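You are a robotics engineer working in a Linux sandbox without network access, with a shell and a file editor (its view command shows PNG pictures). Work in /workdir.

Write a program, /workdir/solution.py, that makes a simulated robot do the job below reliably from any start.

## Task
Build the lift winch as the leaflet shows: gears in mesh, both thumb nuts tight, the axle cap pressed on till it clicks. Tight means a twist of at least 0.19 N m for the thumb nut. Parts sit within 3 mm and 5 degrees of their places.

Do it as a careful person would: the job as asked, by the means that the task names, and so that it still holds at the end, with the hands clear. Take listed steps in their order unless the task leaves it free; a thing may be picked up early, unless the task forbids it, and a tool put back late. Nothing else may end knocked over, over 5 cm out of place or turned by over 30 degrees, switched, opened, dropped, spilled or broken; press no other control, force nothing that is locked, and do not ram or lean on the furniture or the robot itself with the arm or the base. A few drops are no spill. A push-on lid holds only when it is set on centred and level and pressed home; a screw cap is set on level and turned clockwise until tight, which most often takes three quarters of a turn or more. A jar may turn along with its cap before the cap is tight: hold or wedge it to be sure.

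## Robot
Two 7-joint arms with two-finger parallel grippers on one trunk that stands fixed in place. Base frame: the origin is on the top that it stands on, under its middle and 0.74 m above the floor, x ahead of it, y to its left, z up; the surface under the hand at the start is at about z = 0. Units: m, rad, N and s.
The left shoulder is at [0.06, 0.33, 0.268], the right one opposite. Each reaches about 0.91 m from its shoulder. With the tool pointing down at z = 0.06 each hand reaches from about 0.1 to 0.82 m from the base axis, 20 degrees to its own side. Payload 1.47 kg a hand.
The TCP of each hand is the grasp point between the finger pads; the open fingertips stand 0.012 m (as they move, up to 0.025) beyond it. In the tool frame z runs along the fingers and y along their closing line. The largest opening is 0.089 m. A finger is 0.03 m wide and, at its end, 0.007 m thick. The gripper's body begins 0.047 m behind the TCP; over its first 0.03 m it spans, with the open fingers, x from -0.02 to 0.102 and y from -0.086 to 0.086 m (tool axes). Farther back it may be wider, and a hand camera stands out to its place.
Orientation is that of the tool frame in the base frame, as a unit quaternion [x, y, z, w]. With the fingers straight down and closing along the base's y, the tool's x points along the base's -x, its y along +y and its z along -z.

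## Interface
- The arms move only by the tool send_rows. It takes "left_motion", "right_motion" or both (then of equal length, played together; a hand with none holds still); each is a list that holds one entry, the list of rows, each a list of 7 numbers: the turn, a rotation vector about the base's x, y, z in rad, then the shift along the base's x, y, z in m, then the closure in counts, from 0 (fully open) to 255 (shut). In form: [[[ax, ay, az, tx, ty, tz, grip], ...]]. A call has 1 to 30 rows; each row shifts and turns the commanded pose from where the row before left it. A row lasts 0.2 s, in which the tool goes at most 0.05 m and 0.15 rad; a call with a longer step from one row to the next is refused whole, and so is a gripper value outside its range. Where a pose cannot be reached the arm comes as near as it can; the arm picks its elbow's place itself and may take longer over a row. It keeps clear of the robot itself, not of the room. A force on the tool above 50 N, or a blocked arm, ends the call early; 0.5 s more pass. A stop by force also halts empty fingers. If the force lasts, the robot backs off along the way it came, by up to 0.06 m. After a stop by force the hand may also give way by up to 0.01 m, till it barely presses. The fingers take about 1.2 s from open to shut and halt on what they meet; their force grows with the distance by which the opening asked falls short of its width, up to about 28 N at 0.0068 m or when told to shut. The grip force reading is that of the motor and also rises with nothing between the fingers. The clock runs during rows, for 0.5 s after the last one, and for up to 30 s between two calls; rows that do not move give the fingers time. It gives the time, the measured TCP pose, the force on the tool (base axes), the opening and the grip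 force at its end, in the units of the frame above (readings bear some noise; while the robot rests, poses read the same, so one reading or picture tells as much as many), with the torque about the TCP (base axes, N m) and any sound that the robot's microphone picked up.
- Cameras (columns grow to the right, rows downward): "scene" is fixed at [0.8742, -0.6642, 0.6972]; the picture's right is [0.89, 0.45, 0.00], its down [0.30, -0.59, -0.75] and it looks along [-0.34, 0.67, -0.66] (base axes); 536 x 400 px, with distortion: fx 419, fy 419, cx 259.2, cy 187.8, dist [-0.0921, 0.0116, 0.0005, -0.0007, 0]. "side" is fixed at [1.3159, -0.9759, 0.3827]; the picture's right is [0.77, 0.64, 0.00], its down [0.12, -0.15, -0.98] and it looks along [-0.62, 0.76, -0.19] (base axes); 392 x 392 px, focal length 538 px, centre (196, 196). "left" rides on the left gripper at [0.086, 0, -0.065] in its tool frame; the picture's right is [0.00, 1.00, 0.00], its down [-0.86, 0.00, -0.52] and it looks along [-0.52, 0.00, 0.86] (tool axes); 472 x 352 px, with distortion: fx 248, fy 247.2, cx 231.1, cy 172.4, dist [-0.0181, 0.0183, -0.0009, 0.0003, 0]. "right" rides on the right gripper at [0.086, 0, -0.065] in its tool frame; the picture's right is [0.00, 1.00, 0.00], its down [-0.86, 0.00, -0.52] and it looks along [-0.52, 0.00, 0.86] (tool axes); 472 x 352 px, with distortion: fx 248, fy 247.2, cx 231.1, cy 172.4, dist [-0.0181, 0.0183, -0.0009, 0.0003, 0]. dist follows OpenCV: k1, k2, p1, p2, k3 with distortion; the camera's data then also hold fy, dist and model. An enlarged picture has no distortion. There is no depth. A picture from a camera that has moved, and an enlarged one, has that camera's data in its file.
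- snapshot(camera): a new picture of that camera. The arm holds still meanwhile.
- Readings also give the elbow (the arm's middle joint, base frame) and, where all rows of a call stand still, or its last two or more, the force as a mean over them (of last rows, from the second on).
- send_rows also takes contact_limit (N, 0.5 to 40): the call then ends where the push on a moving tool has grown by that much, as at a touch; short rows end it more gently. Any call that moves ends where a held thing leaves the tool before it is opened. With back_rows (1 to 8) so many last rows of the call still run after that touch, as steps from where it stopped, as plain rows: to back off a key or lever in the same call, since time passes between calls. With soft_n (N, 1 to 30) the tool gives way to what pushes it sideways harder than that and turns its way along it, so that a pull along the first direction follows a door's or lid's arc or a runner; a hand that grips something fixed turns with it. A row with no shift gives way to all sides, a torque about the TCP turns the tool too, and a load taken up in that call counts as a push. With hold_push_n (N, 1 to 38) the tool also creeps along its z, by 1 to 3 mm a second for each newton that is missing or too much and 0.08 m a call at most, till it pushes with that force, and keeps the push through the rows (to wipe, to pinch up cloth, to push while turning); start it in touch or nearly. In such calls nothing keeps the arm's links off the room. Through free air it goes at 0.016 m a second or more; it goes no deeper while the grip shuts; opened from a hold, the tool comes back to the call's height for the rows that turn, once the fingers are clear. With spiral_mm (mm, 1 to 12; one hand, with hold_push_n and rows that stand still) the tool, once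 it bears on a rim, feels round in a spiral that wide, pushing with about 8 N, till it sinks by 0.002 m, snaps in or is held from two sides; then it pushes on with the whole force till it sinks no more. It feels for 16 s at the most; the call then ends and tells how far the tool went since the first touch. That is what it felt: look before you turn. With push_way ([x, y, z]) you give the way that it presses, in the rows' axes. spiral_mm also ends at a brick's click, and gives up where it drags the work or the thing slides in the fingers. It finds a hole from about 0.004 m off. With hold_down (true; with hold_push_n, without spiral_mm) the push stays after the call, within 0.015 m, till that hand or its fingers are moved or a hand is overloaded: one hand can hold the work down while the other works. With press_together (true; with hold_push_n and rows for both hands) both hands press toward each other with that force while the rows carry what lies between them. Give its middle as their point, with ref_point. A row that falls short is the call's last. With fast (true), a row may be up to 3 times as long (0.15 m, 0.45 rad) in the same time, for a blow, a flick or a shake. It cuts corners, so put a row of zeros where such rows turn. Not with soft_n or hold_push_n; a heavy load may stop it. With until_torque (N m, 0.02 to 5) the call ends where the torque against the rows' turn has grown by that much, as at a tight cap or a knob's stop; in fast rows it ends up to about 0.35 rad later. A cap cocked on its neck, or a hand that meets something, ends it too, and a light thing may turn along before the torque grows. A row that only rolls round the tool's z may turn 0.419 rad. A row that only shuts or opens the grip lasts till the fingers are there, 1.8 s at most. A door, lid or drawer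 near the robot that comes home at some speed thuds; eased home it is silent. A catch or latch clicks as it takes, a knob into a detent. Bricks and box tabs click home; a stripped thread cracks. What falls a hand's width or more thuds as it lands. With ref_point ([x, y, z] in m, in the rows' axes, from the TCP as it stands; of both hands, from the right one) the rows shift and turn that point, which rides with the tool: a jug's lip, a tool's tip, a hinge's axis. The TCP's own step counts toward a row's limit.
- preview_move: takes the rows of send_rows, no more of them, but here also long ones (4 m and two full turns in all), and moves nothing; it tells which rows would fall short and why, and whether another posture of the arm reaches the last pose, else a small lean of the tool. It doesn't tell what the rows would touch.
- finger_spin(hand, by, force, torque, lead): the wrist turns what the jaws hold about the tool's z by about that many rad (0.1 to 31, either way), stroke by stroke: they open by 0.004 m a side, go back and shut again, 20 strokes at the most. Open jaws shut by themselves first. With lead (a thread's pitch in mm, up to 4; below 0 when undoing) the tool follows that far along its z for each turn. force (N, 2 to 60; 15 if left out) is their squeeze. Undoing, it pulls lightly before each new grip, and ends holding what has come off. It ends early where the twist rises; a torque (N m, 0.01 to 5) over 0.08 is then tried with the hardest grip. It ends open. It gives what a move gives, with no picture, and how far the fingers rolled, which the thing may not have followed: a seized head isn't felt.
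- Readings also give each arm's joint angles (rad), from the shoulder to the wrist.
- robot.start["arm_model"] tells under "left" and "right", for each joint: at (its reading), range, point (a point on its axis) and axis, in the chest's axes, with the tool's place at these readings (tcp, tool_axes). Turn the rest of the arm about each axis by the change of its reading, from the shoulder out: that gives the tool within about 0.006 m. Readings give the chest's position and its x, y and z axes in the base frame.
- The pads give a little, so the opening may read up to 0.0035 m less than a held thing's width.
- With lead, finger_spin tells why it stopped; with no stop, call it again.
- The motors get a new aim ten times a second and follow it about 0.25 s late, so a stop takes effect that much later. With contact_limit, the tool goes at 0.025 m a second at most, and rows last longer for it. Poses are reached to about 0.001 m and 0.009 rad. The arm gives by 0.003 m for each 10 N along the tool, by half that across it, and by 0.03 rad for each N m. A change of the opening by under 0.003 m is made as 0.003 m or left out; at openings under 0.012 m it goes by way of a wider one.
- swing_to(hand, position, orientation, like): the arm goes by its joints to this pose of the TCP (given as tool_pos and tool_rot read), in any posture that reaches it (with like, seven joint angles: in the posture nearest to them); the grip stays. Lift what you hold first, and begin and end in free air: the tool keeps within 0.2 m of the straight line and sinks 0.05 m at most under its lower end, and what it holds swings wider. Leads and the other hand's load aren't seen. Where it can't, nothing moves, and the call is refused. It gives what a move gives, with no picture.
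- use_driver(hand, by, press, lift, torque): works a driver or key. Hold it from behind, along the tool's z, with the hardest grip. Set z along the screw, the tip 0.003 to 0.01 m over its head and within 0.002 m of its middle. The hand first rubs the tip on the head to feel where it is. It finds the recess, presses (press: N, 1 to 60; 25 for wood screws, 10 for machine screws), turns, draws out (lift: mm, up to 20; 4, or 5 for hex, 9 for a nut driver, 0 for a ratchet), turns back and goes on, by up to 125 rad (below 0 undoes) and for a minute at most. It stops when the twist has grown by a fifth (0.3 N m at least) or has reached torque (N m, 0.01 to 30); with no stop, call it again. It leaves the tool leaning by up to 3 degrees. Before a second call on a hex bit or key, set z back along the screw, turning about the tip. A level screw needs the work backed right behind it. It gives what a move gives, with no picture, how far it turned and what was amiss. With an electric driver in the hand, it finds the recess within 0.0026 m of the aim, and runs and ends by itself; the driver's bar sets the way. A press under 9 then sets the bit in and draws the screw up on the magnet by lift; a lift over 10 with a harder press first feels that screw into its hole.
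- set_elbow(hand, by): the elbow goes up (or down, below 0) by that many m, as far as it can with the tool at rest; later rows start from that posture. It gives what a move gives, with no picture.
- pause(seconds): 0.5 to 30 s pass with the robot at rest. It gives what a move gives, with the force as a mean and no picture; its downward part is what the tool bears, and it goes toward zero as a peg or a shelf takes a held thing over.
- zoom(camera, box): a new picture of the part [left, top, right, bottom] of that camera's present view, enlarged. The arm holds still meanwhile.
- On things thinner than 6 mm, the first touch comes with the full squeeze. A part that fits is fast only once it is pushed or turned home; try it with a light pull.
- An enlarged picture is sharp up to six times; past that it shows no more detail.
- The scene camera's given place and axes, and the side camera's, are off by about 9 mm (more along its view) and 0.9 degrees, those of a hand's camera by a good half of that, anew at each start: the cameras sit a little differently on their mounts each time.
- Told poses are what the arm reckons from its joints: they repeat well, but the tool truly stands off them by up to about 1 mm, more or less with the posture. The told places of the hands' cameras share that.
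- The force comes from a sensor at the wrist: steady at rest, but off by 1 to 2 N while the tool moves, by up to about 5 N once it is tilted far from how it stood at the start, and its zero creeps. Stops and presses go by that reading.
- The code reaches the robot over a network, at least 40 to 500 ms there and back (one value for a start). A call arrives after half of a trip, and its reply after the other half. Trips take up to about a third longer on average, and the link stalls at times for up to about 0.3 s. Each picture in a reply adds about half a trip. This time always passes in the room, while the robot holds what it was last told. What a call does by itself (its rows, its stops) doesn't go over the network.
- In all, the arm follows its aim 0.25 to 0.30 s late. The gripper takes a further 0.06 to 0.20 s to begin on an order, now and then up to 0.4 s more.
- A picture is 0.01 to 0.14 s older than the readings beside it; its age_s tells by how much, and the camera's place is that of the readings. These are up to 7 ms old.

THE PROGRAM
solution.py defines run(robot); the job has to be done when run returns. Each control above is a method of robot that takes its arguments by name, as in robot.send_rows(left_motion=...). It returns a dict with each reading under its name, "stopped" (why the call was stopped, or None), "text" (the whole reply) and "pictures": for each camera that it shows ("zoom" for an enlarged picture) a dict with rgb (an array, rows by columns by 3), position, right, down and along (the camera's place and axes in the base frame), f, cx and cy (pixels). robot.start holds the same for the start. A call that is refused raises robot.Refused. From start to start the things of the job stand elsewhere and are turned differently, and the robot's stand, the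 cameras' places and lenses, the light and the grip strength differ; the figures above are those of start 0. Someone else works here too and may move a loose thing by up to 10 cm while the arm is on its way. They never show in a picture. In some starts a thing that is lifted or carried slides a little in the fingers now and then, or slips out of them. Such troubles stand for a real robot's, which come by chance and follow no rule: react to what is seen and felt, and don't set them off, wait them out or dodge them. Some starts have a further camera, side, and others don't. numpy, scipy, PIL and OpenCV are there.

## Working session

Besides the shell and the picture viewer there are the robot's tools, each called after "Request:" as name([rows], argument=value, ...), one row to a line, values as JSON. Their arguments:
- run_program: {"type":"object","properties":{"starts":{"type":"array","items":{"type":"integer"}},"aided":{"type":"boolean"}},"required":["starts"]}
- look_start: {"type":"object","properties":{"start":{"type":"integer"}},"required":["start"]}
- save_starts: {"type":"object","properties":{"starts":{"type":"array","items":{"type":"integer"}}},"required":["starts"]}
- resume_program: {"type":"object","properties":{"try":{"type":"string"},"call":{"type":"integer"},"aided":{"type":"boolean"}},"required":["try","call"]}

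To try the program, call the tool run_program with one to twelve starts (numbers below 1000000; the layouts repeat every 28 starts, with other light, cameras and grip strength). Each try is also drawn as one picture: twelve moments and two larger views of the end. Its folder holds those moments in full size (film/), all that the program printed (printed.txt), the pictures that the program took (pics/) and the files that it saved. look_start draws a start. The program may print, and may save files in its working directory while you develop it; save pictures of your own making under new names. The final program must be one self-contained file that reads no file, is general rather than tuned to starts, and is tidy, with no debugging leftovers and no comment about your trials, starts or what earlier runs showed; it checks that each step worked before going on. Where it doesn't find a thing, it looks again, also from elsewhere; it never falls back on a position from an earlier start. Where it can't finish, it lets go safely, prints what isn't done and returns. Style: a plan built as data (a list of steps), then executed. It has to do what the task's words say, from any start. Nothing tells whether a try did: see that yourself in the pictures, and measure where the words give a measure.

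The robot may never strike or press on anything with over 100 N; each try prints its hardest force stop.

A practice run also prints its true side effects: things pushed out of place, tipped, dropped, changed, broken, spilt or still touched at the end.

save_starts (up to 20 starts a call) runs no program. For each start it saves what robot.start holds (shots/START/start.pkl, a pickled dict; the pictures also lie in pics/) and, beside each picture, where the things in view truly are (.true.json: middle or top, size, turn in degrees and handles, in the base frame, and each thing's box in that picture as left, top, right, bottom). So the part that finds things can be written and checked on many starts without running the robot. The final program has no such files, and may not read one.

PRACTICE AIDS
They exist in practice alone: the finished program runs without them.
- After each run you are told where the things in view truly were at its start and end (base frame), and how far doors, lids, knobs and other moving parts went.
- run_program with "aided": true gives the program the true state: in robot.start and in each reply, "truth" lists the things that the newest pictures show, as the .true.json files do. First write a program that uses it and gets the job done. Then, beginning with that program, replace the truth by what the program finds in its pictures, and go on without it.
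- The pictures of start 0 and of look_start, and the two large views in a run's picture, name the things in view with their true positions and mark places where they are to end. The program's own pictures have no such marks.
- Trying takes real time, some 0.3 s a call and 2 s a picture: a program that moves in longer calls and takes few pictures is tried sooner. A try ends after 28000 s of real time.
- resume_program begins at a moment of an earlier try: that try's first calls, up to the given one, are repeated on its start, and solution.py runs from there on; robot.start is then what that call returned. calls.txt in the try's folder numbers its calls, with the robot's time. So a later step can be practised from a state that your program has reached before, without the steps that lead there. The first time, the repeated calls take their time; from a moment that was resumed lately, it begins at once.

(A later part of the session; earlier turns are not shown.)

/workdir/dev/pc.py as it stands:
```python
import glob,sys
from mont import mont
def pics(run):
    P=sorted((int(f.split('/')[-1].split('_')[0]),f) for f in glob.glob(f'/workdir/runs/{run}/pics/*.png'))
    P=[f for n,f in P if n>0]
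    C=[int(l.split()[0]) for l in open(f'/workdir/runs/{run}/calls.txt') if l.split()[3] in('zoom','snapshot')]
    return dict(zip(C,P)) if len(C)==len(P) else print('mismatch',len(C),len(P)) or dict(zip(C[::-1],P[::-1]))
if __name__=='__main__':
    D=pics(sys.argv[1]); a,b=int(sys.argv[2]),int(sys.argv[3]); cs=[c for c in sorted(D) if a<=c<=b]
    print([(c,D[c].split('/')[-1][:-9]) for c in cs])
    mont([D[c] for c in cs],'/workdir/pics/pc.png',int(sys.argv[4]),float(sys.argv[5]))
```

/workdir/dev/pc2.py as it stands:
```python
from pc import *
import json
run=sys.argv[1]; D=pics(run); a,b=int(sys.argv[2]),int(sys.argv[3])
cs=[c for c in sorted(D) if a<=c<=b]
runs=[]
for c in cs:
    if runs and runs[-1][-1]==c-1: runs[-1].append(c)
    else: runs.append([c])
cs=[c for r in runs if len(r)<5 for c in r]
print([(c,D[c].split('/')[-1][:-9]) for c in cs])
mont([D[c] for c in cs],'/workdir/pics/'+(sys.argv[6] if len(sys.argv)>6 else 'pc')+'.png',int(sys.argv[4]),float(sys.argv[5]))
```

```bash
cd /workdir/dev && export OMP_NUM_THREADS=1 OPENBLAS_NUM_THREADS=1 && awk '$2>500' ../runs/040_start24/calls.txt | awk '{printf "%s:%d:%s ", $1,$2,substr($4,1,2)}' | cut -c1-1800; echo; python pc2.py 040_start24 350 446 4 0.65
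```

```text
325:500:se 326:501:se 327:504:sw 328:507:sw 329:509:se 330:509:zo 331:509:zo 332:511:se 333:512:se 334:513:se 335:515:se 336:516:se 337:517:se 338:521:se 339:522:se 340:524:se 341:525:se 342:525:zo 343:526:zo 344:528:sw 345:528:zo 346:531:sw 347:531:zo 348:533:se 349:534:sw 350:537:se 351:537:zo 352:540:se 353:541:se 354:542:se 355:544:se 356:546:se 357:548:sw 358:549:se 359:550:zo 360:550:zo 361:552:se 362:553:se 363:554:se 364:558:se 365:559:se 366:561:se 367:561:zo 368:561:zo 369:564:sw 370:568:sw 371:568:zo 372:572:sw 373:572:zo 374:576:se 375:579:sw 376:582:sw 377:586:se 378:586:zo 379:588:se 380:589:se 381:591:se 382:593:se 383:594:se 384:596:sw 385:597:se 386:597:zo 387:598:zo 388:599:se 389:601:se 390:602:se 391:603:se 392:604:se 393:606:se 394:607:se 395:608:se 396:609:se 397:610:se 398:611:se 399:613:se 400:614:se 401:615:se 402:616:se 403:617:se 404:618:se 405:620:se 406:621:se 407:622:se 408:623:se 409:624:se 410:625:se 411:626:se 412:627:se 413:628:se 414:630:se 415:631:se 416:632:se 417:633:se 418:634:se 419:636:se 420:637:se 421:639:se 422:640:se 423:642:se 424:643:se 425:644:se 426:645:se 427:646:se 428:647:se 429:649:se 430:650:zo 431:651:se 432:651:zo 433:652:zo 434:653:zo 435:653:zo 436:654:zo 437:655:zo 438:655:zo 439:656:zo 440:657:zo 441:658:zo 442:660:se 443:662:se 444:663:se 445:665:sw 446:668:sw 

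[(351, '394'), (359, '403'), (360, '404'), (367, '411'), (368, '412'), (371, '415'), (373, '417'), (378, '423'), (386, '431'), (387, '432'), (430, '477')]
```

View /workdir/pics/pc.png

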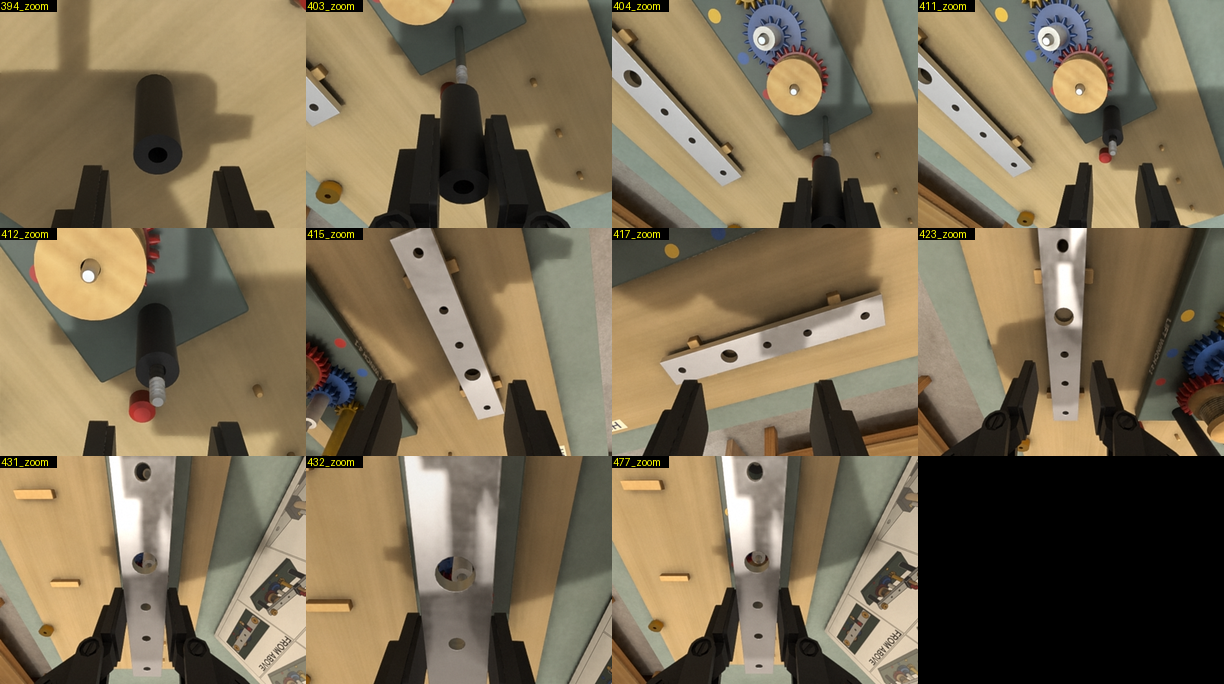

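```bash
cd /workdir && cat src/h_grasps.py
```

```text
# --------------------------------------------------------------------------------------
# Choosing how to take a part
# --------------------------------------------------------------------------------------

APPROACH_PLAY, RELEASE_PLAY = 11 * MM, 7 * MM  # how much wider than the part the fingers open


@dataclass(eq=False)
class Grasp:
    """A way for the pads to lie on a part; it may be turned about the z of axis."""
    axis: np.ndarray
    tool: np.ndarray  # in the frame axis
    width: float
    turns: tuple
    cost: float

    def at(self, degrees):
        """The tool's pose in the part's frame."""
        return self.axis @ turn("z", degrees) @ self.tool


def pad_contact(tool, width, low, high):
    """The length of the band from low to high that lies well within the pads."""
    heights = np.arange(low + 0.25, high, 0.5) * MM
    tip, lengths = fingertip(width), []
    for aside in (-3 * MM, 3 * MM):
        x, _, z = apply(inverse(tool), np.c_[np.full_like(heights, aside), 0 * heights, heights]).T
        lengths.append(0.5 * np.sum((np.abs(x) < PAD_HALF_WIDTH - 0.5 * MM) & (z < tip) & (z > tip - PAD_LENGTH)))
    return min(lengths)


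@functools.cache
def grasps(kind, pitch):
    """The grasps across the bore, with the tool pitched by so many degrees from it."""
    found = []
    turns = (0,) if kind.flats else tuple(range(0, 360, 15))
    beyond = 12 * abs(np.sin(np.radians(pitch)))
    for rank, (width, low, high) in enumerate(kind.bands):
        stride = 4 if high - low > 15 else 1.25
        asides = range(-12, 13, 2) if pitch else (0,) if kind.flats else (0, 4, -4, 7.5, -7.5, 11, -11)
        depths = np.arange(low + 1 - beyond, high + beyond, stride)
        for place, aside, depth in itertools.product(kind.flats or (0,), asides, depths):
            tool = shift(aside * MM, 0, depth * MM) @ DOWN @ turn("y", pitch) @ shift(z=-fingertip(width * MM))
            contact = pad_contact(tool, width * MM, low, high)
            cost = rank + abs(aside) / 8 + 3 * abs(1 - contact / min(high - low, 22)) + abs(place) / 15
            for side in (0, 180) if kind.flats else (0,):
                grasp = Grasp(shift(place * MM) @ turn("z", side), tool, width * MM, turns, cost)
                if contact >= 3 and kind.shape.bulk.gap(gripper((width + 3) * MM), grasp.at(0), 2 * MM) > MM:
                    found.append(grasp)
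    return found


@functools.cache
def end_grasps(kind):
    """The grasps by the two ends."""
    axis = shift(z=kind.height / 2 * MM) @ turn("y", 90) if kind.flats else np.eye(4)
    low, high = np.sort(apply(inverse(axis), kind.shape.corners)[:, 2])[[0, -1]]
    if high - low + APPROACH_PLAY > OPENINGS[-1] * MM:
        return []
    found, around = [], tuple(range(0, 360, 15))
    for side, aside, past in itertools.product((90, -90), (0, 6, -6, 11, -11), (3, 5, 8)):
        tool = shift(z=(low + high) / 2) @ turn("x", side) @ shift(aside * MM, 0, past * MM - fingertip(high - low))
        for turns in zip(around) if kind.flats else [around]:
            found.append(Grasp(axis, tool, high - low, turns, 1 + abs(aside) / 8 + (8 - past) / 4))
    return found


def landings(kind, hold, width):
    """(cost, tool pose) for setting a part that is so held down at the origin, best first.

    The more upright the better; tilted by less than its foot allows, it settles by itself.
    """
    corners, hand, tipping = kind.shape.bulk.corners, gripper(width).corners, kind.tipping
    upright = wrap(np.degrees(np.arctan2(hold[0, 2], -hold[2, 2])), 180)
    found = []
    for pitch in (np.clip(upright, -65, 65), *range(-65, 66, 5)):
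        tool = DOWN @ turn("y", pitch)
        frame = tool @ hold
        bottom, tilt = apply(frame, corners)[:, 2].min(), kind.tilt(frame)
        fall = max(0, bottom + 2 * MM - apply(tool, hand)[:, 2].min())
        topples, falls_back = ramp(tilt / tipping, 0.45, 1), ramp(tilt + tipping, 150, 180)
        tumbles = ramp(tilt, 70, 76) * (tipping > 70)  # a flat gear does not stop on its rim
        cost = (pitch / 50) ** 2 + fall / (3 * MM) + tilt / 12 + 6 * topples + 12 * falls_back + 4 * tumbles
        found.append((cost, pose((*-apply(frame, kind.shape.middle)[:2], fall - bottom)) @ tool))
    return sorted(found, key=lambda entry: entry[0])


@functools.cache
def handling_grasps(kind):
    """(cost, grasp) for all grasps, where the cost tells how well the part can be set down."""
    every = [grasp for pitch in range(-165, 181, 15) for grasp in grasps(kind, pitch)] + end_grasps(kind)
    return [(0.6 * grasp.cost + landings(kind, inverse(grasp.at(grasp.turns[0])), grasp.width)[0][0], grasp)
            for grasp in every]


def stance_cost(arm, tool, width, play, part, sweep=()):
    """What speaks against having the hand at this pose; infinite if it cannot be there.

    sweep are further poses that the hand has to be free to take.
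    """
    room, way = 3 * MM, way_out(tool)
    above = [pose(way * rise) @ tool for rise in (0, 12 * MM, 35 * MM, max(0.03, 0.155 - tool[2, 3]) / way[2])]
    stances = [(tool, width), *((each, width) for each in sweep), *((each, width + play) for each in above)]
    for frame, opening in stances:
        room = arm.world.room(gripper(opening), frame, [part], room)
        if room < 0:
            return np.inf
    postures = arm.postures(above[-1], tool)
    roll = max((np.linalg.norm(rotation_between(tool, each)) for each in sweep), default=0)
    if not postures or 2.9 - abs(postures[0][1][6]) < roll:
        return np.inf
    return postures[0][0] + 1.5 * (1 - room / (3 * MM))


@dataclass
class Transfer:
    """How a part is to be taken, and the pose that it is to be brought to, if one is chosen."""
    cost: float
    arm: Arm
    grasp: Grasp
    pick: np.ndarray  # the tool's pose
    goal: np.ndarray = None


def cheapest(options, extra_cost, bound=np.inf):
    """The (cost, option) with the least sum of its listed cost and its extra cost, under bound."""
    best = bound, None
    for cost, option in sorted(options, key=lambda entry: entry[0]):
        if cost > best[0] - 0.25:
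            break
        cost += extra_cost(option, best[0] - cost)
        if cost < best[0]:
            best = cost, option
    return best


def best_stance(arm, part, frame, grasp, play, bound, sweep=()):
    """The best (cost, tool pose) for the grasp on the part at the frame.

    sweep are the turns (degrees) about the bore that the hand has to be free to make.
    """
    def extra_cost(tool, _):
        turned = [frame @ turn("z", degrees) @ inverse(frame) @ tool for degrees in sweep]
        return stance_cost(arm, tool, grasp.width, play, part, turned)

    up = (frame @ grasp.axis)[2, :3]
    level = heading(up) if len(grasp.turns) > 1 and abs(up[2]) < 0.99 else 0
    tools = [frame @ grasp.at(level + degrees) for degrees in grasp.turns]
    options = [((slant(tool) / 40) ** 2 + 4 * tool[2, 1] ** 2, tool) for tool in tools if slant(tool) < 68]
    return cheapest(options, extra_cost, bound)


def plan_transfer(arm, part, goal, sweep):
    """The best way for the arm to bring the part to the goal, holding it along its bore; or None."""
    ends = {}

    def both_ends(grasp, bound):
        picking, pick = best_stance(arm, part, part.frame, grasp, APPROACH_PLAY, bound)
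        if pick is None:
            return np.inf
        placing, place = best_stance(arm, part, goal, grasp, RELEASE_PLAY, bound - picking, sweep)
        ends[grasp] = pick, place
        return np.inf if place is None else picking + placing

    cost, grasp = cheapest([(grasp.cost, grasp) for grasp in grasps(part.kind, 0)], both_ends)
    if grasp is None:
        return None
    pick, place = ends[grasp]
    return Transfer(cost, arm, grasp, pick, place @ inverse(pick) @ part.frame)


def plan_handling(arm, part):
    """The best way for the arm to take the part so as to set it down upright; or None."""
    picks = {}

    def picking(grasp, bound):
        cost, picks[grasp] = best_stance(arm, part, part.frame, grasp, APPROACH_PLAY, bound)
        return np.inf if picks[grasp] is None else cost

    cost, grasp = cheapest(handling_grasps(part.kind), picking)
    return None if grasp is None else Transfer(cost, arm, grasp, picks[grasp])


def plan_landing(arm):
    """The tool pose at which to set the held part down on a clear spot of the board; or None."""
    world, part = arm.world, arm.part
    yard = Shape([cylinder(part.shape.radius / MM + 12, 3, 20, 12)])
    spots = [spot for spot in world.clear_spots if world.room(yard, pose(spot)) > 0] or world.clear_spots
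    options = [(cost + 0.3 * rank, pose(spot) @ turn("z", yaw) @ tool)
               for cost, tool in landings(part.kind, arm.hold, arm.width)[:5]
               for rank, spot in enumerate(spots) for yaw in range(0, 360, 30)]

    def extra_cost(tool, _):
        if world.room(part.shape, tool @ arm.hold, [world.board]) < 0:
            return np.inf
        return stance_cost(arm, tool, arm.width, RELEASE_PLAY, part)

    return cheapest(options, extra_cost)[1]
```

```bash
cd /workdir && export OMP_NUM_THREADS=1 OPENBLAS_NUM_THREADS=1 && cat dev/run_dev.py && cat dev/build.py && cat dev/st.py && cat dev/lg && python dev/build.py run_dev.py
```

```text
RESUME=None; LAST=99; SKIP=()
def run(robot):
    robot=Counted(robot)
    if RESUME:
        job=load_state(robot,f'/workdir/runs/{RESUME[0]}/state{RESUME[1]}.pkl'); first=RESUME[1]
    else:
        _START[0]=dict(robot.start); job=Job(robot); first=0
    _JOB[0]=job
    for k,step in enumerate(PLAN):
        if k<first or k>LAST or k in SKIP: continue
        save_state(job,f'state{k}.pkl'); log('=====',k,step)
        if not job.carry_out(step): print('Not done from',k,step); break
    else: print('done')
    save_state(job,'state99.pkl')
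    job.withdraw()
    import resource
    print('real',round(_tm.time()-_T0),'MB',resource.getrusage(0).ru_maxrss//1000)
import glob,sys
src=''.join(open(f).read() for f in sorted(glob.glob('/workdir/src/*.py')))
tail=open('/workdir/dev/devtools.py').read()+open('/workdir/dev/'+sys.argv[1]).read()
for a in sys.argv[2:]: tail+='\n'+a+'\n'
compile(src+tail,'solution.py','exec')
open('/workdir/solution.py','w').write(src+tail)
from lib import *
_l=log
exec(open('/workdir/dev/devtools.py').read()); log=_l
import time,sys
class Fake:
    Refused=Exception; start=None
def state(run,k): return load_state(Fake(),f'/workdir/runs/{run}/state{k}.pkl')
def dbg(run,n):
    D=pickle.load(open(f'/workdir/runs/{run}/dbg/{n:03d}.pkl','rb')); out=[]
    for d in D['views']:
        v=View.__new__(View); v.camera=Camera(); v.blinds=[(Volume(p),f) for p,f in d['blinds']]; v.f=d['f']; v.centre=d['centre']
        v.rgb=cv2.imdecode(d['rgb'],1); v.told=d['pose']; v.size=np.array(v.rgb.shape[1::-1]); v.cache={}; out.append(v)
    D['views']=out; return D
#!/bin/bash
sed 's/-0\.0\([] ]\)/0\1/g; s/\([[ ]\)0\.0\([] ]\)/\10\2/g; s/\([[ ]\)0\.0\([] ]\)/\10\2/g' /workdir/runs/$1/log.txt | cut -c1-${2:-220}
```

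Request:
run_program(starts=[24,25])

```text
start 24: the program ran to its end; ended at 1199 s after 579 calls; force stops 0; side effects: none; picture: runs/041_start24/film.png
truly, at the start (base frame, m): winch base middle [0.469, -0.067, 0.061], turned 90.0 degrees; double gear middle [0.386, -0.148, 0.023], turned 179.0 degrees; drive pinion middle [0.388, -0.265, 0.049], turned 6.0 degrees; brass collar middle [0.677, -0.292, 0.018], turned -42.0 degrees; drum gear middle [0.381, -0.337, 0.021], turned 160.0 degrees; string drum middle [0.522, -0.408, 0.022], turned 118.0 degrees; white spacer middle [0.474, 0.211, 0.026], turned -16.0 degrees; black pillar middle [0.418, 0.08, 0.038], turned 140.0 degrees; black pillar middle [0.511, 0.146, 0.038], turned 88.0 degrees; top plate middle [0.604, -0.067, 0.025], turned 90.0 degrees; winch crank middle [0.447, -0.253, 0.029], turned 72.0 degrees; thumb nut middle [0.673, 0.112, 0.018], turned -52.0 degrees; thumb nut middle [0.342, 0.224, 0.006], turned 125.0 degrees; axle cap middle [0.504, 0.067, 0.019], turned -50.0 degrees; winch leaflet middle [0.213, -0.051, 0.133], turned 83.0 degrees; winch project board middle [0.529, -0.067, 0.011], turned 90.0 degrees
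truly, at the end (base frame, m): winch base middle [0.469, -0.067, 0.061], turned 90.0 degrees; double gear middle [0.469, -0.067, 0.037], turned -139.0 degrees; drive pinion middle [0.469, -0.103, 0.063], turned 92.0 degrees; brass collar middle [0.469, -0.03, 0.032], turned -112.0 degrees; drum gear middle [0.469, -0.03, 0.047], turned -47.0 degrees; string drum middle [0.468, -0.031, 0.062], turned -48.0 degrees; white spacer middle [0.469, -0.067, 0.062], turned 159.0 degrees; black pillar middle [0.469, -0.152, 0.051], turned -166.0 degrees; black pillar middle [0.469, 0.018, 0.051], turned -53.0 degrees; top plate middle [0.469, -0.067, 0.081], turned 90.0 degrees; winch crank middle [0.481, -0.103, 0.104], turned 2.0 degrees; thumb nut middle [0.469, -0.152, 0.09], turned 10.0 degrees; thumb nut middle [0.469, 0.018, 0.09], turned -26.0 degrees; axle cap middle [0.469, -0.103, 0.107], turned 54.0 degrees; orange t-shirt middle [0.18, -0.544, 0.039], its own corners (two of the hem, then the upper outer ends) [[0.185, -0.463, 0.006], [0.203, -0.539, 0.005], [0.082, -0.56, 0.005], [0.253, -0.483, 0.007]], the middle of its top edge [0.128, -0.636, 0.006], 17% lying open; wash tub middle [0.17, -0.535, 0.043], turned 90.0 degrees
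fit: brass collar (red): the brass collar slipped out of the fingers
done
real 2481 MB 579

start 25: the program ran to its end; ended at 1154 s after 561 calls; force stops 0; side effects: none; picture: runs/041_start25/film.png
truly, at the start (base frame, m): winch base middle [0.453, -0.149, 0.061], turned 100.0 degrees; double gear middle [0.564, -0.411, 0.023], turned -126.0 degrees; drive pinion middle [0.67, -0.085, 0.049], turned -157.0 degrees; brass collar middle [0.668, -0.209, 0.018], turned 151.0 degrees; drum gear middle [0.36, -0.447, 0.015], turned -48.0 degrees; string drum middle [0.552, -0.524, 0.014], turned -80.0 degrees; white spacer middle [0.355, 0.057, 0.007], turned -28.0 degrees; black pillar middle [0.464, -0.003, 0.038], turned 167.0 degrees; black pillar middle [0.466, 0.052, 0.038], turned -176.0 degrees; top plate middle [0.602, -0.169, 0.025], turned 92.0 degrees; winch crank middle [0.674, -0.394, 0.029], turned 140.0 degrees; thumb nut middle [0.587, -0.016, 0.018], turned 133.0 degrees; thumb nut middle [0.399, 0.163, 0.012], turned 20.0 degrees; axle cap middle [0.666, 0.04, 0.019], turned 139.0 degrees; winch leaflet middle [0.232, -0.161, 0.133], turned 94.0 degrees; winch project board middle [0.527, -0.171, 0.011], turned 92.0 degrees
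truly, at the end (base frame, m): winch base middle [0.453, -0.149, 0.061], turned 100.0 degrees; double gear middle [0.452, -0.149, 0.037], turned 178.0 degrees; drive pinion middle [0.459, -0.185, 0.063], turned 100.0 degrees; brass collar middle [0.446, -0.114, 0.032], turned -11.0 degrees; drum gear middle [0.446, -0.113, 0.047], turned -136.0 degrees; string drum middle [0.446, -0.113, 0.062], turned -45.0 degrees; white spacer middle [0.452, -0.149, 0.062], turned 161.0 degrees; black pillar middle [0.468, -0.233, 0.051], turned 121.0 degrees; black pillar middle [0.438, -0.065, 0.051], turned 18.0 degrees; top plate middle [0.453, -0.149, 0.081], turned 100.0 degrees; winch crank middle [0.471, -0.183, 0.104], turned 10.0 degrees; thumb nut middle [0.468, -0.233, 0.09], turned 82.0 degrees; thumb nut middle [0.438, -0.066, 0.09], turned 80.0 degrees; axle cap middle [0.459, -0.185, 0.107], turned -141.0 degrees; orange t-shirt middle [0.18, -0.644, 0.039], its own corners (two of the hem, then the upper outer ends) [[0.185, -0.563, 0.006], [0.203, -0.639, 0.005], [0.082, -0.66, 0.005], [0.253, -0.583, 0.007]], the middle of its top edge [0.128, -0.736, 0.006], 17% lying open; wash tub middle [0.17, -0.635, 0.043], turned 90.0 degrees
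done
real 2457 MB 574
```

```bash
cd /workdir && cat src/b_parts.py src/f_world.py
```

```text
# --------------------------------------------------------------------------------------
# The kit, in mm. Each part's frame has z along its bore and its origin under that bore.
# --------------------------------------------------------------------------------------

PINS = {"front stud": (-85, 86.4), "yellow": (-36.5, 98), "blue": (0, 72.4),
        "red": (36.5, 72.4), "back stud": (85, 86.4)}  # place along the base, height of the tip
BOARD_TOP = 12 * MM


def bores(radius, low, high, x=0):
    return [(ring(circle(radius, (x, 0)), low), -1), (ring(circle(radius, (x, 0)), high), 1)]


def cylinder(radius, low, high, sides=24):
    return lathe((radius, low), (radius, high), sides=sides)


def tube(radius, height):
    return Shape([cylinder(radius, 0, height)], bores(3.4, 0, height))


BASE = Shape([prism(oblong(-104.2, 104.2, -44.5, 44.5), 0.8, 14)]
             + [lathe((3, 14), (3, top - 1.6), (2, top), at=(x, 0), sides=16) for x, top in PINS.values()],
             [(ring(circle(5.1, (x, -36), 16), 14.2), 1) for x in (-36.5, 0, 36.5)], spacing=4)
RESTS = [prism(oblong(54, 96, y - 5, y + 5), 12, 21) for y in (-65, 65)]  # the top plate comes on these
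PEGS = [lathe((2.6, 12), (2.6, 21), at=at, sides=8) for at in ((0, -170), (-90, 160), (-90, 223), (-90, 286))]
BOARD = Shape([prism(oblong(-150, 150, -330, 330), 0, 12)], hulls=RESTS + PEGS, spacing=10)
LEAFLET = Shape([apply(shift(z=3 * MM) @ turn("y", -29.5), prism(oblong(-3, 0, -210, 210), 0, 303))], spacing=10,
                hulls=[np.array([ring(oblong(-193, 0, -210, 210), 0), ring(oblong(-153, -149, -210, 210), 265)])])
TUB_RIM, TUB_LOAD = 86, 150  # heights of the wash tub beside the board, and of what lies in it


@dataclass(eq=False)
class Kind:
    shape: Shape
    colour: str
    height: float  # of its bore
    bands: tuple  # where the pads can take it: (width, from height, to height)
    count: int = 1
    reversible: bool = False  # fits either way up
    period: float = 0  # the turn about its bore after which it looks the same; 0 if round
    flats: tuple = ()  # if it is taken by two flat sides: the places along x to take it at

    def tilt(self, frame):
        degrees = angle_between(frame[:3, 2], UP)
        return min(degrees, 180 - degrees) if self.reversible else degrees

    def tipping(self):
        """The tilt up to which it falls back onto its foot."""
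        corners = self.shape.bulk.corners
        foot = np.abs(corners[corners[:, 2] < 2.5 * MM, 1]).max()
        return np.degrees(np.arctan2(foot, self.shape.core[:, 2].mean()))

    def settled(self, frame):
        """Where it is likely to come to rest when it is let go over the board at this pose."""
        if self.tilt(frame) > self.tipping:
            return frame
        frame = self.right_way_up(frame)
        edge = pose(min(apply(frame, self.shape.bulk.corners), key=lambda corner: corner[2]))
        upright = edge @ tip_over(frame[:3, 2], UP) @ inverse(edge) @ frame
        return shift(z=BOARD_TOP - upright[2, 3]) @ upright

    def likelihood(self, frame):
        return 1 - self.tilt(frame) / 1800

    def right_way_up(self, frame):
        if self.reversible and frame[2, 2] < 0:
            return frame @ shift(z=self.height * MM) @ turn("x", 180)
        return frame


KIT = {
    "double gear": Kind(
        Shape([cylinder(21.5, 0, 10, 48), cylinder(9.5, 10, 22)], bores(3.25, 0, 22),
              [cylinder(25.8, 0.5, 9), cylinder(13.8, 10, 21)]),
        "blue", 22, ((27.6, 12, 20), (51.6, 1, 9))),
    "drum gear": Kind(
        Shape([cylinder(21.5, 0, 10, 48), prism(square(11.8), 10, 18)], bores(3.3, 0, 18),
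              [cylinder(25.8, 0.5, 9)]),
        "red", 18, ((51.6, 1, 9),), period=90),
    "drive pinion": Kind(
        Shape([cylinder(9.5, 0, 10), cylinder(7, 10, 61), prism(square(9.6), 61, 73)], bores(3.3, 0, 73),
              [cylinder(13.8, 0.5, 9)]),
        "gold", 73, ((14, 12, 61),), period=90),
    "string drum": Kind(
        Shape([cylinder(20, 0, 9, 32), cylinder(16.3, 9, 24), cylinder(20, 24, 28, 32)],
              [bores(3.5, 0, 28)[1], (ring(square(12.8), 0), -1)]),
        "wood", 28, ((40, 0, 28),)),
    "winch crank": Kind(
        Shape([prism(oblong(-10, 32.8, -9.8, 9.8), 0, 12),
               lathe((5.4, 12), (5.4, 32.5), (4, 34), at=(27, 0), sides=16)],
              [(ring(square(10.5), 0), -1), (ring(square(10.5), 12), 1)]),
        "shiny black", 12, ((19.6, 0, 12),), period=360, flats=(4, 12, 20)),
    "top plate": Kind(
        Shape([prism(oblong(-100, 100, -15, 15), 0, 8)],
              [mark for name, (x, _) in PINS.items()
               for mark in bores(7.6 if name == "yellow" else 3.55, 0, 8, x)], spacing=4),
        "white", 8, ((30, 0, 8),), reversible=True, period=360, flats=(0, 20, -20, 40, -40)),
    "black pillar": Kind(tube(9, 51), "black", 51, ((18, 0, 51),), count=2, reversible=True),
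    "thumb nut": Kind(
        Shape([cylinder(12.3, 2, 11), cylinder(7, 0, 2)], bores(3.3, 0, 11)),
        "gold", 11, ((24.6, 2, 11),), count=2),
    "white spacer": Kind(tube(7, 28), "white", 28, ((14, 0, 28),), reversible=True),
    "brass collar": Kind(tube(8, 12), "gold", 12, ((16, 0, 12),), reversible=True),
    "axle cap": Kind(
        Shape([lathe((8, 0), (8, 12), (4.8, 14.5))], [bores(3, 0, 0)[0], (ring(circle(4.8), 14.5), 1)]),
        "red", 14.5, ((16, 0, 12),)),
}


# --------------------------------------------------------------------------------------
# What is known of the things on the table
# --------------------------------------------------------------------------------------

CERTAIN, SURE, DOUBTFUL = 0.48, 0.36, 0.18  # scores of a part's fit
WIDE_MARGIN, CLOSE_MARGIN = 6 * MM, 2 * MM  # to keep from the leaflet and the tub


class Trouble(Exception):
    """Something did not go as meant."""


class NoWay(Trouble):
    """An arm cannot get to a pose."""


class Hopeless(Trouble):
    """Trying again would not help."""


@dataclass(eq=False)
class Thing:
    name: str
    shape: Shape
    colour: str
    margin: float = 1.2 * MM  # the least distance to keep from it
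    kind: Kind = None
    frame: np.ndarray = None  # None while it is held or not found
    seat: np.ndarray = None  # its pose on the base, once it is fitted
    not_at: list = field(default_factory=list)  # places where a close look did not find it

    @property
    def middle(self):
        return apply(self.frame, self.shape.middle)


class World:
    def __init__(self):
        self.base = Thing("winch base", BASE, "green")
        self.board = Thing("project board", BOARD, "wood")
        self.leaflet = Thing("leaflet", LEAFLET, "white", WIDE_MARGIN)
        self.tub = Thing("tub", None, "blue", WIDE_MARGIN)
        self.parts = [Thing(name, kind.shape, kind.colour, kind=kind)
                      for name, kind in KIT.items() for _ in range(kind.count)]
        self.bumps = []  # where a finger has met something that is not known otherwise
        self.stale = False  # whether things may have moved since the table was last looked over
        self.cap_clicked = False  # whether a click was heard since a part was last picked up
        self.clear_spots = []  # places on the board that look bare

    def keep_wide(self):
        self.bumps.clear()
        self.leaflet.margin = self.tub.margin = WIDE_MARGIN

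    def allow_closer(self):
        """Give the hands a little more room to plan in. Returns whether there was any to give."""
        if self.bumps:
            self.bumps.clear()
        elif self.leaflet.margin > CLOSE_MARGIN:
            self.leaflet.margin = self.tub.margin = CLOSE_MARGIN
        else:
            return False
        return True

    def things(self, without=()):
        everything = [self.board, self.base, *self.parts, *self.bumps, self.leaflet, self.tub]
        return [thing for thing in everything if thing.frame is not None and thing not in without]

    def fitted(self):
        return [part for part in self.parts if part.seat is not None]

    def loose(self):
        return [part for part in self.parts if part.seat is None]

    def level(self, points):
        """The height of the table, the board, the base or a fitted part under each point."""
        levels, ground = np.zeros(len(points)), points * (1, 1, 0)
        for thing in (self.board, self.base, *self.fitted()):
            near = np.hypot(*(ground - thing.middle)[:, :2].T) < thing.shape.bulk.radius
            back, sky = inverse(thing.frame), thing.middle * (1, 1, 0) + 20 * UP
            free = thing.shape.bulk.clear_share(apply(back, ground[near]), apply(back, sky), 0)
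            levels[near] = np.maximum(levels[near], (1 - free) * sky[2])
        return levels

    def is_possible(self, part, frame):
        """Whether the part can rest at this pose: not sunk, afloat, or inside another thing."""
        corners = apply(frame, part.shape.bulk.corners)
        over = (corners[:, 2] - self.level(corners)).min()
        near_base = np.linalg.norm((corners.mean(0) - self.base.middle)[:2]) < 0.12
        if corners[:, 2].min() < -5 * MM or over > (0.09 if near_base else 0.016):
            return False
        core = apply(frame, part.shape.core)
        if any(np.linalg.norm(core.mean(0) - place) < 8 * MM for place in part.not_at):
            return False
        return all(np.mean(thing.shape.bulk.distance(apply(inverse(thing.frame), core)) < -MM) < 0.2
                   for thing in self.things([part, *self.bumps])
                   if np.linalg.norm(thing.middle - core[0]) < thing.shape.radius + 0.1)

    def place_base(self, frame):
        self.base.frame = frame
        for part in self.fitted():
            part.frame = frame @ part.seat

    def blinds(self, without=()):
        return [(thing.shape.bulk, thing.frame) for thing in self.things([*without, *self.bumps])]

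    def hidden_share(self, part, eye):
        points = apply(part.frame, part.shape.core)
        return np.any([volume.hides(apply(inverse(frame), points), apply(inverse(frame), eye))
                       for volume, frame in self.blinds([part])], 0).mean()

    def room(self, shape, frame, without=(), enough=25 * MM):
        """How much room the shape has at this pose, beyond the margins; no more than enough."""
        room = min(enough, apply(frame, shape.bulk.corners)[:, 2].min() - self.board.margin)
        for thing in self.things(without):
            if room < 0:
                break
            gap = thing.shape.bulk.gap(shape.bulk, inverse(thing.frame) @ frame, room + thing.margin)
            room = gap - thing.margin
        return room

    def room_for_balls(self, centres, radii):
        room = (centres[:, 2] - radii).min()
        for thing in self.things():
            near = np.linalg.norm(centres - thing.middle, axis=1) < thing.shape.bulk.radius + 0.12
            if near.any():
                gaps = thing.shape.bulk.distance(apply(inverse(thing.frame), centres[near])) - radii[near]
                room = min(room, gaps.min() - thing.margin)
        return room

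    def area(self):
        """Points a little over all places where a loose part may lie."""
        xs, ys = np.arange(-0.40, 0.21, 4 * MM), np.arange(-0.56, 0.64, 4 * MM)
        points = apply(self.board.frame, list(itertools.product(xs, ys, [0])))
        points[:, 2] = self.level(points) + 10 * MM
        return points

    def look_at_spot(self, part, spot, views, upright):
        """The part's best (pose, score) near the spot, either standing or any other way."""
        shape = part.shape
        grain = float(np.clip(shape.radius / 14, 2 * MM, 5 * MM))
        views = [view for view in views if view.shows([spot + 0.02 * UP], border=10)[0]]
        views = sorted(views, key=lambda view: -view.scale(spot))[:4 if upright else 3]
        if not views:
            return None, 0.0
        levels, counts = np.unique(np.round(self.level(spot + lattice(30 * MM, 3 * MM)) / grain), return_counts=True)
        levels = levels[counts > 0.06 * counts.sum()] * grain
        if part.kind.flats:
            levels = np.r_[levels, levels + 9 * MM]
        frames = [pose(spot) @ frame for frame in resting_poses(part.kind, upright)]
        frame, score = locate(part, frames, lattice(max(14 * MM, shape.radius), grain, levels), views, grain,
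                              self.blinds([self.board, part]), tries=2 if upright else 5,
                              allowed=lambda frame: self.is_possible(part, frame), leeway=(8, 15))
        if frame is None:
            return None, 0.0
        witnesses = sum(view.shows(apply(frame, shape.core)).mean() for view in views)
        return frame, score * min(1, witnesses / 2) * part.kind.likelihood(frame) ** 2

    def look_for(self, part, views, upright):
        """The part's best (pose, score) in views of the whole table."""
        area, size = self.area(), np.sort(part.shape.high - part.shape.low)[1]
        values = promise(views, area, self.blinds([self.board]), part.colour, size)
        best = None, 0.0
        for spot in peaks(area, values, max(14 * MM, part.shape.radius), 20):
            for posture in {True, upright}:
                best = best_of([best, self.look_at_spot(part, spot, views, posture)])
            if best[1] > CERTAIN:
                break
        return best

    def find_parts(self, views, parts, least):
        """Bear out the parts' poses, and look for those that are not where they were."""
        for part in parts:
            if part.frame is not None:
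                frame, score = refine(part, part.frame, views, 3 * MM, self.blinds([part]), leeway=(8, 15))
                log("kept", part.name, score, inverse(part.frame) @ frame)
                part.frame = frame if score > 0.8 * SURE else None
        for upright, needed in ((True, SURE), (False, least)):
            for part in parts:
                if part.frame is None:
                    frame, score = self.look_for(part, views, upright)
                    log("search", part.name, upright, score, frame)
                    part.frame = part.kind.right_way_up(frame) if score > needed else None

    def close_fit(self, part, views):
        """The part's best (pose, score) near where it is thought to be, in close views of it."""
        kind, middle, blinds = part.kind, pose(part.middle), self.blinds([part])
        frames = [part.frame @ turn("z", roll) for roll in np.arange(0, kind.period % 360 or 1, 22.5)]
        if not kind.reversible:
            frames.append(middle @ turn(part.frame[:3, 0], 180) @ inverse(middle) @ part.frame)
        frames += [self.look_at_spot(part, part.middle * (1, 1, 0), views, upright)[0] for upright in (True, False)]
        found = [refine(part, frame, views, 2.5 * MM, blinds) for frame in frames if frame is not None]
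        log("candidates", [(round(kind.tilt(f)), round(s, 2)) for f, s in found])
        frame, score = best_of(entry for entry in found if self.is_possible(part, entry[0]))
        if frame is None:
            return None, 0.0
        frame = kind.right_way_up(frame)
        if kind.tilt(frame) < max(3, np.degrees(2 * MM / part.shape.radius)):
            middle = pose(apply(frame, part.shape.middle))
            frame = middle @ tip_over(frame[:3, 2], UP) @ inverse(middle) @ frame
            frame, _ = fit(part.shape, frame, views, (1, 0.6), blinds, (5, (0.01, 0.01, 10)))
        sunk = -apply(frame, part.shape.bulk.corners)[:, 2].min()
        return shift(z=max(0, sunk - 0.5 * MM)) @ frame, score

    def track(self, thing, views, reach, yaws, grain):
        """The best (pose, score) of a large thing that stands within reach of where it was."""
        middle = pose(thing.middle)
        frames = [middle @ turn("z", yaw) @ inverse(middle) @ thing.frame for yaw in yaws]
        return locate(thing, frames, lattice(reach, grain), views, grain, self.blinds([thing]),
                      leeway=((30, 30, 0.1), (0.01, 0.01, 10)))

    def find_base(self, views):
        """Look for the base all over the board."""
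        found = []
        for along in (-0.2, 0, 0.2):
            self.base.frame = self.board.frame @ shift(0, along, BOARD_TOP)
            found.append(self.track(self.base, views, 0.16, range(0, 360, 6), 6 * MM))
        self.base.frame = best_of(found)[0]

    def find_fixtures(self, views):
        """Bear out the poses of the base, the board and the leaflet, or find where they have gone."""
        for thing, reach in ((self.base, 10 * MM), (self.board, 10 * MM), (self.leaflet, 40 * MM)):
            frame, score = self.track(thing, views, reach, (-3, 0, 3), 5 * MM)
            log("fixture", thing.name, score, inverse(thing.frame) @ frame)
            if score < 0.25:
                moved, moved_score = self.track(thing, views, 0.12, range(0, 360, 5), 7 * MM)
                log("fixture far", thing.name, moved_score, inverse(thing.frame) @ moved)
                frame = moved if moved_score > 1.5 * score else frame
            if thing is not self.base:
                thing.frame = frame
                continue
            self.place_base(frame)
            free, _ = fit(BASE, frame, views, (5, 3, 1.5, 0.7), self.blinds([thing]))
            if np.abs(apply(free, BASE.corners) - apply(frame, BASE.corners)).max() > 3 * MM:
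                self.place_base(free)

    def align(self, views):
        """Turn each view a little, so that it has the base and the board where the others have them."""
        for view in views:
            view.told, view.camera = view.pose, Camera((0.5, 0.5))
            fit(BASE, self.base.frame, [view], (6, 3, 1.5, 0.7), self.blinds([self.base]), (0.01, 0.01),
                camera=view.camera, anchors=[(BOARD, self.board.frame, view)])

    def find_clear_spots(self, views):
        xs, ys = np.arange(-0.15, 0.11, 4 * MM), np.arange(-0.28, 0.33, 4 * MM)
        area = apply(self.board.frame, list(itertools.product(xs, ys, [BOARD_TOP + 3 * MM])))
        clutter = promise(views, area, [], "any", 10 * MM).reshape(len(xs), -1)
        disc = cv2.getStructuringElement(cv2.MORPH_ELLIPSE, (19, 19))
        clutter = cv2.dilate(clutter, disc, borderValue=1) + cv2.GaussianBlur(clutter, (0, 0), 10)
        self.clear_spots = [spot + BOARD_TOP * UP for spot in peaks(area, -clutter.ravel(), 0.045, 10)]

    def find_tub(self, views):
        """Box in the large patch that looks blue at its foot and its rim in all views that show it."""
        grid = np.stack(np.meshgrid(np.arange(0, 700, 5), np.arange(-750, 750, 5), [0]), -1)[:, :, 0]
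        votes, witnesses = np.zeros((2, *grid.shape[:2]))
        for view, points in itertools.product(views, (grid * MM, (grid + UP * TUB_RIM) * MM)):
            shown = view.shows(points.reshape(-1, 3)).reshape(votes.shape)
            votes += shown & (tint(sample(view.rgb, view.project(points)), self.tub.colour) > 0.5)
            witnesses += shown
        mask = cv2.morphologyEx(np.uint8((votes >= 2) & (votes > 0.6 * witnesses)), cv2.MORPH_OPEN, np.ones((3, 3)))
        count, labels = cv2.connectedComponents(mask)
        patch = max((grid[labels == label] for label in range(1, count)), key=len, default=None)
        if patch is not None and np.ptp(patch, 0).max() > 80:
            (_, y0, _), (x1, y1, _) = patch.min(0) - 5, patch.max(0) + 5
            self.tub.shape = Shape([prism(oblong(0, x1, y0, y1), 0, TUB_RIM),
                                    prism(oblong(0, x1 - 20, y0 + 20, y1 - 20), 0, TUB_LOAD)], spacing=50)
            self.tub.frame = np.eye(4)
```

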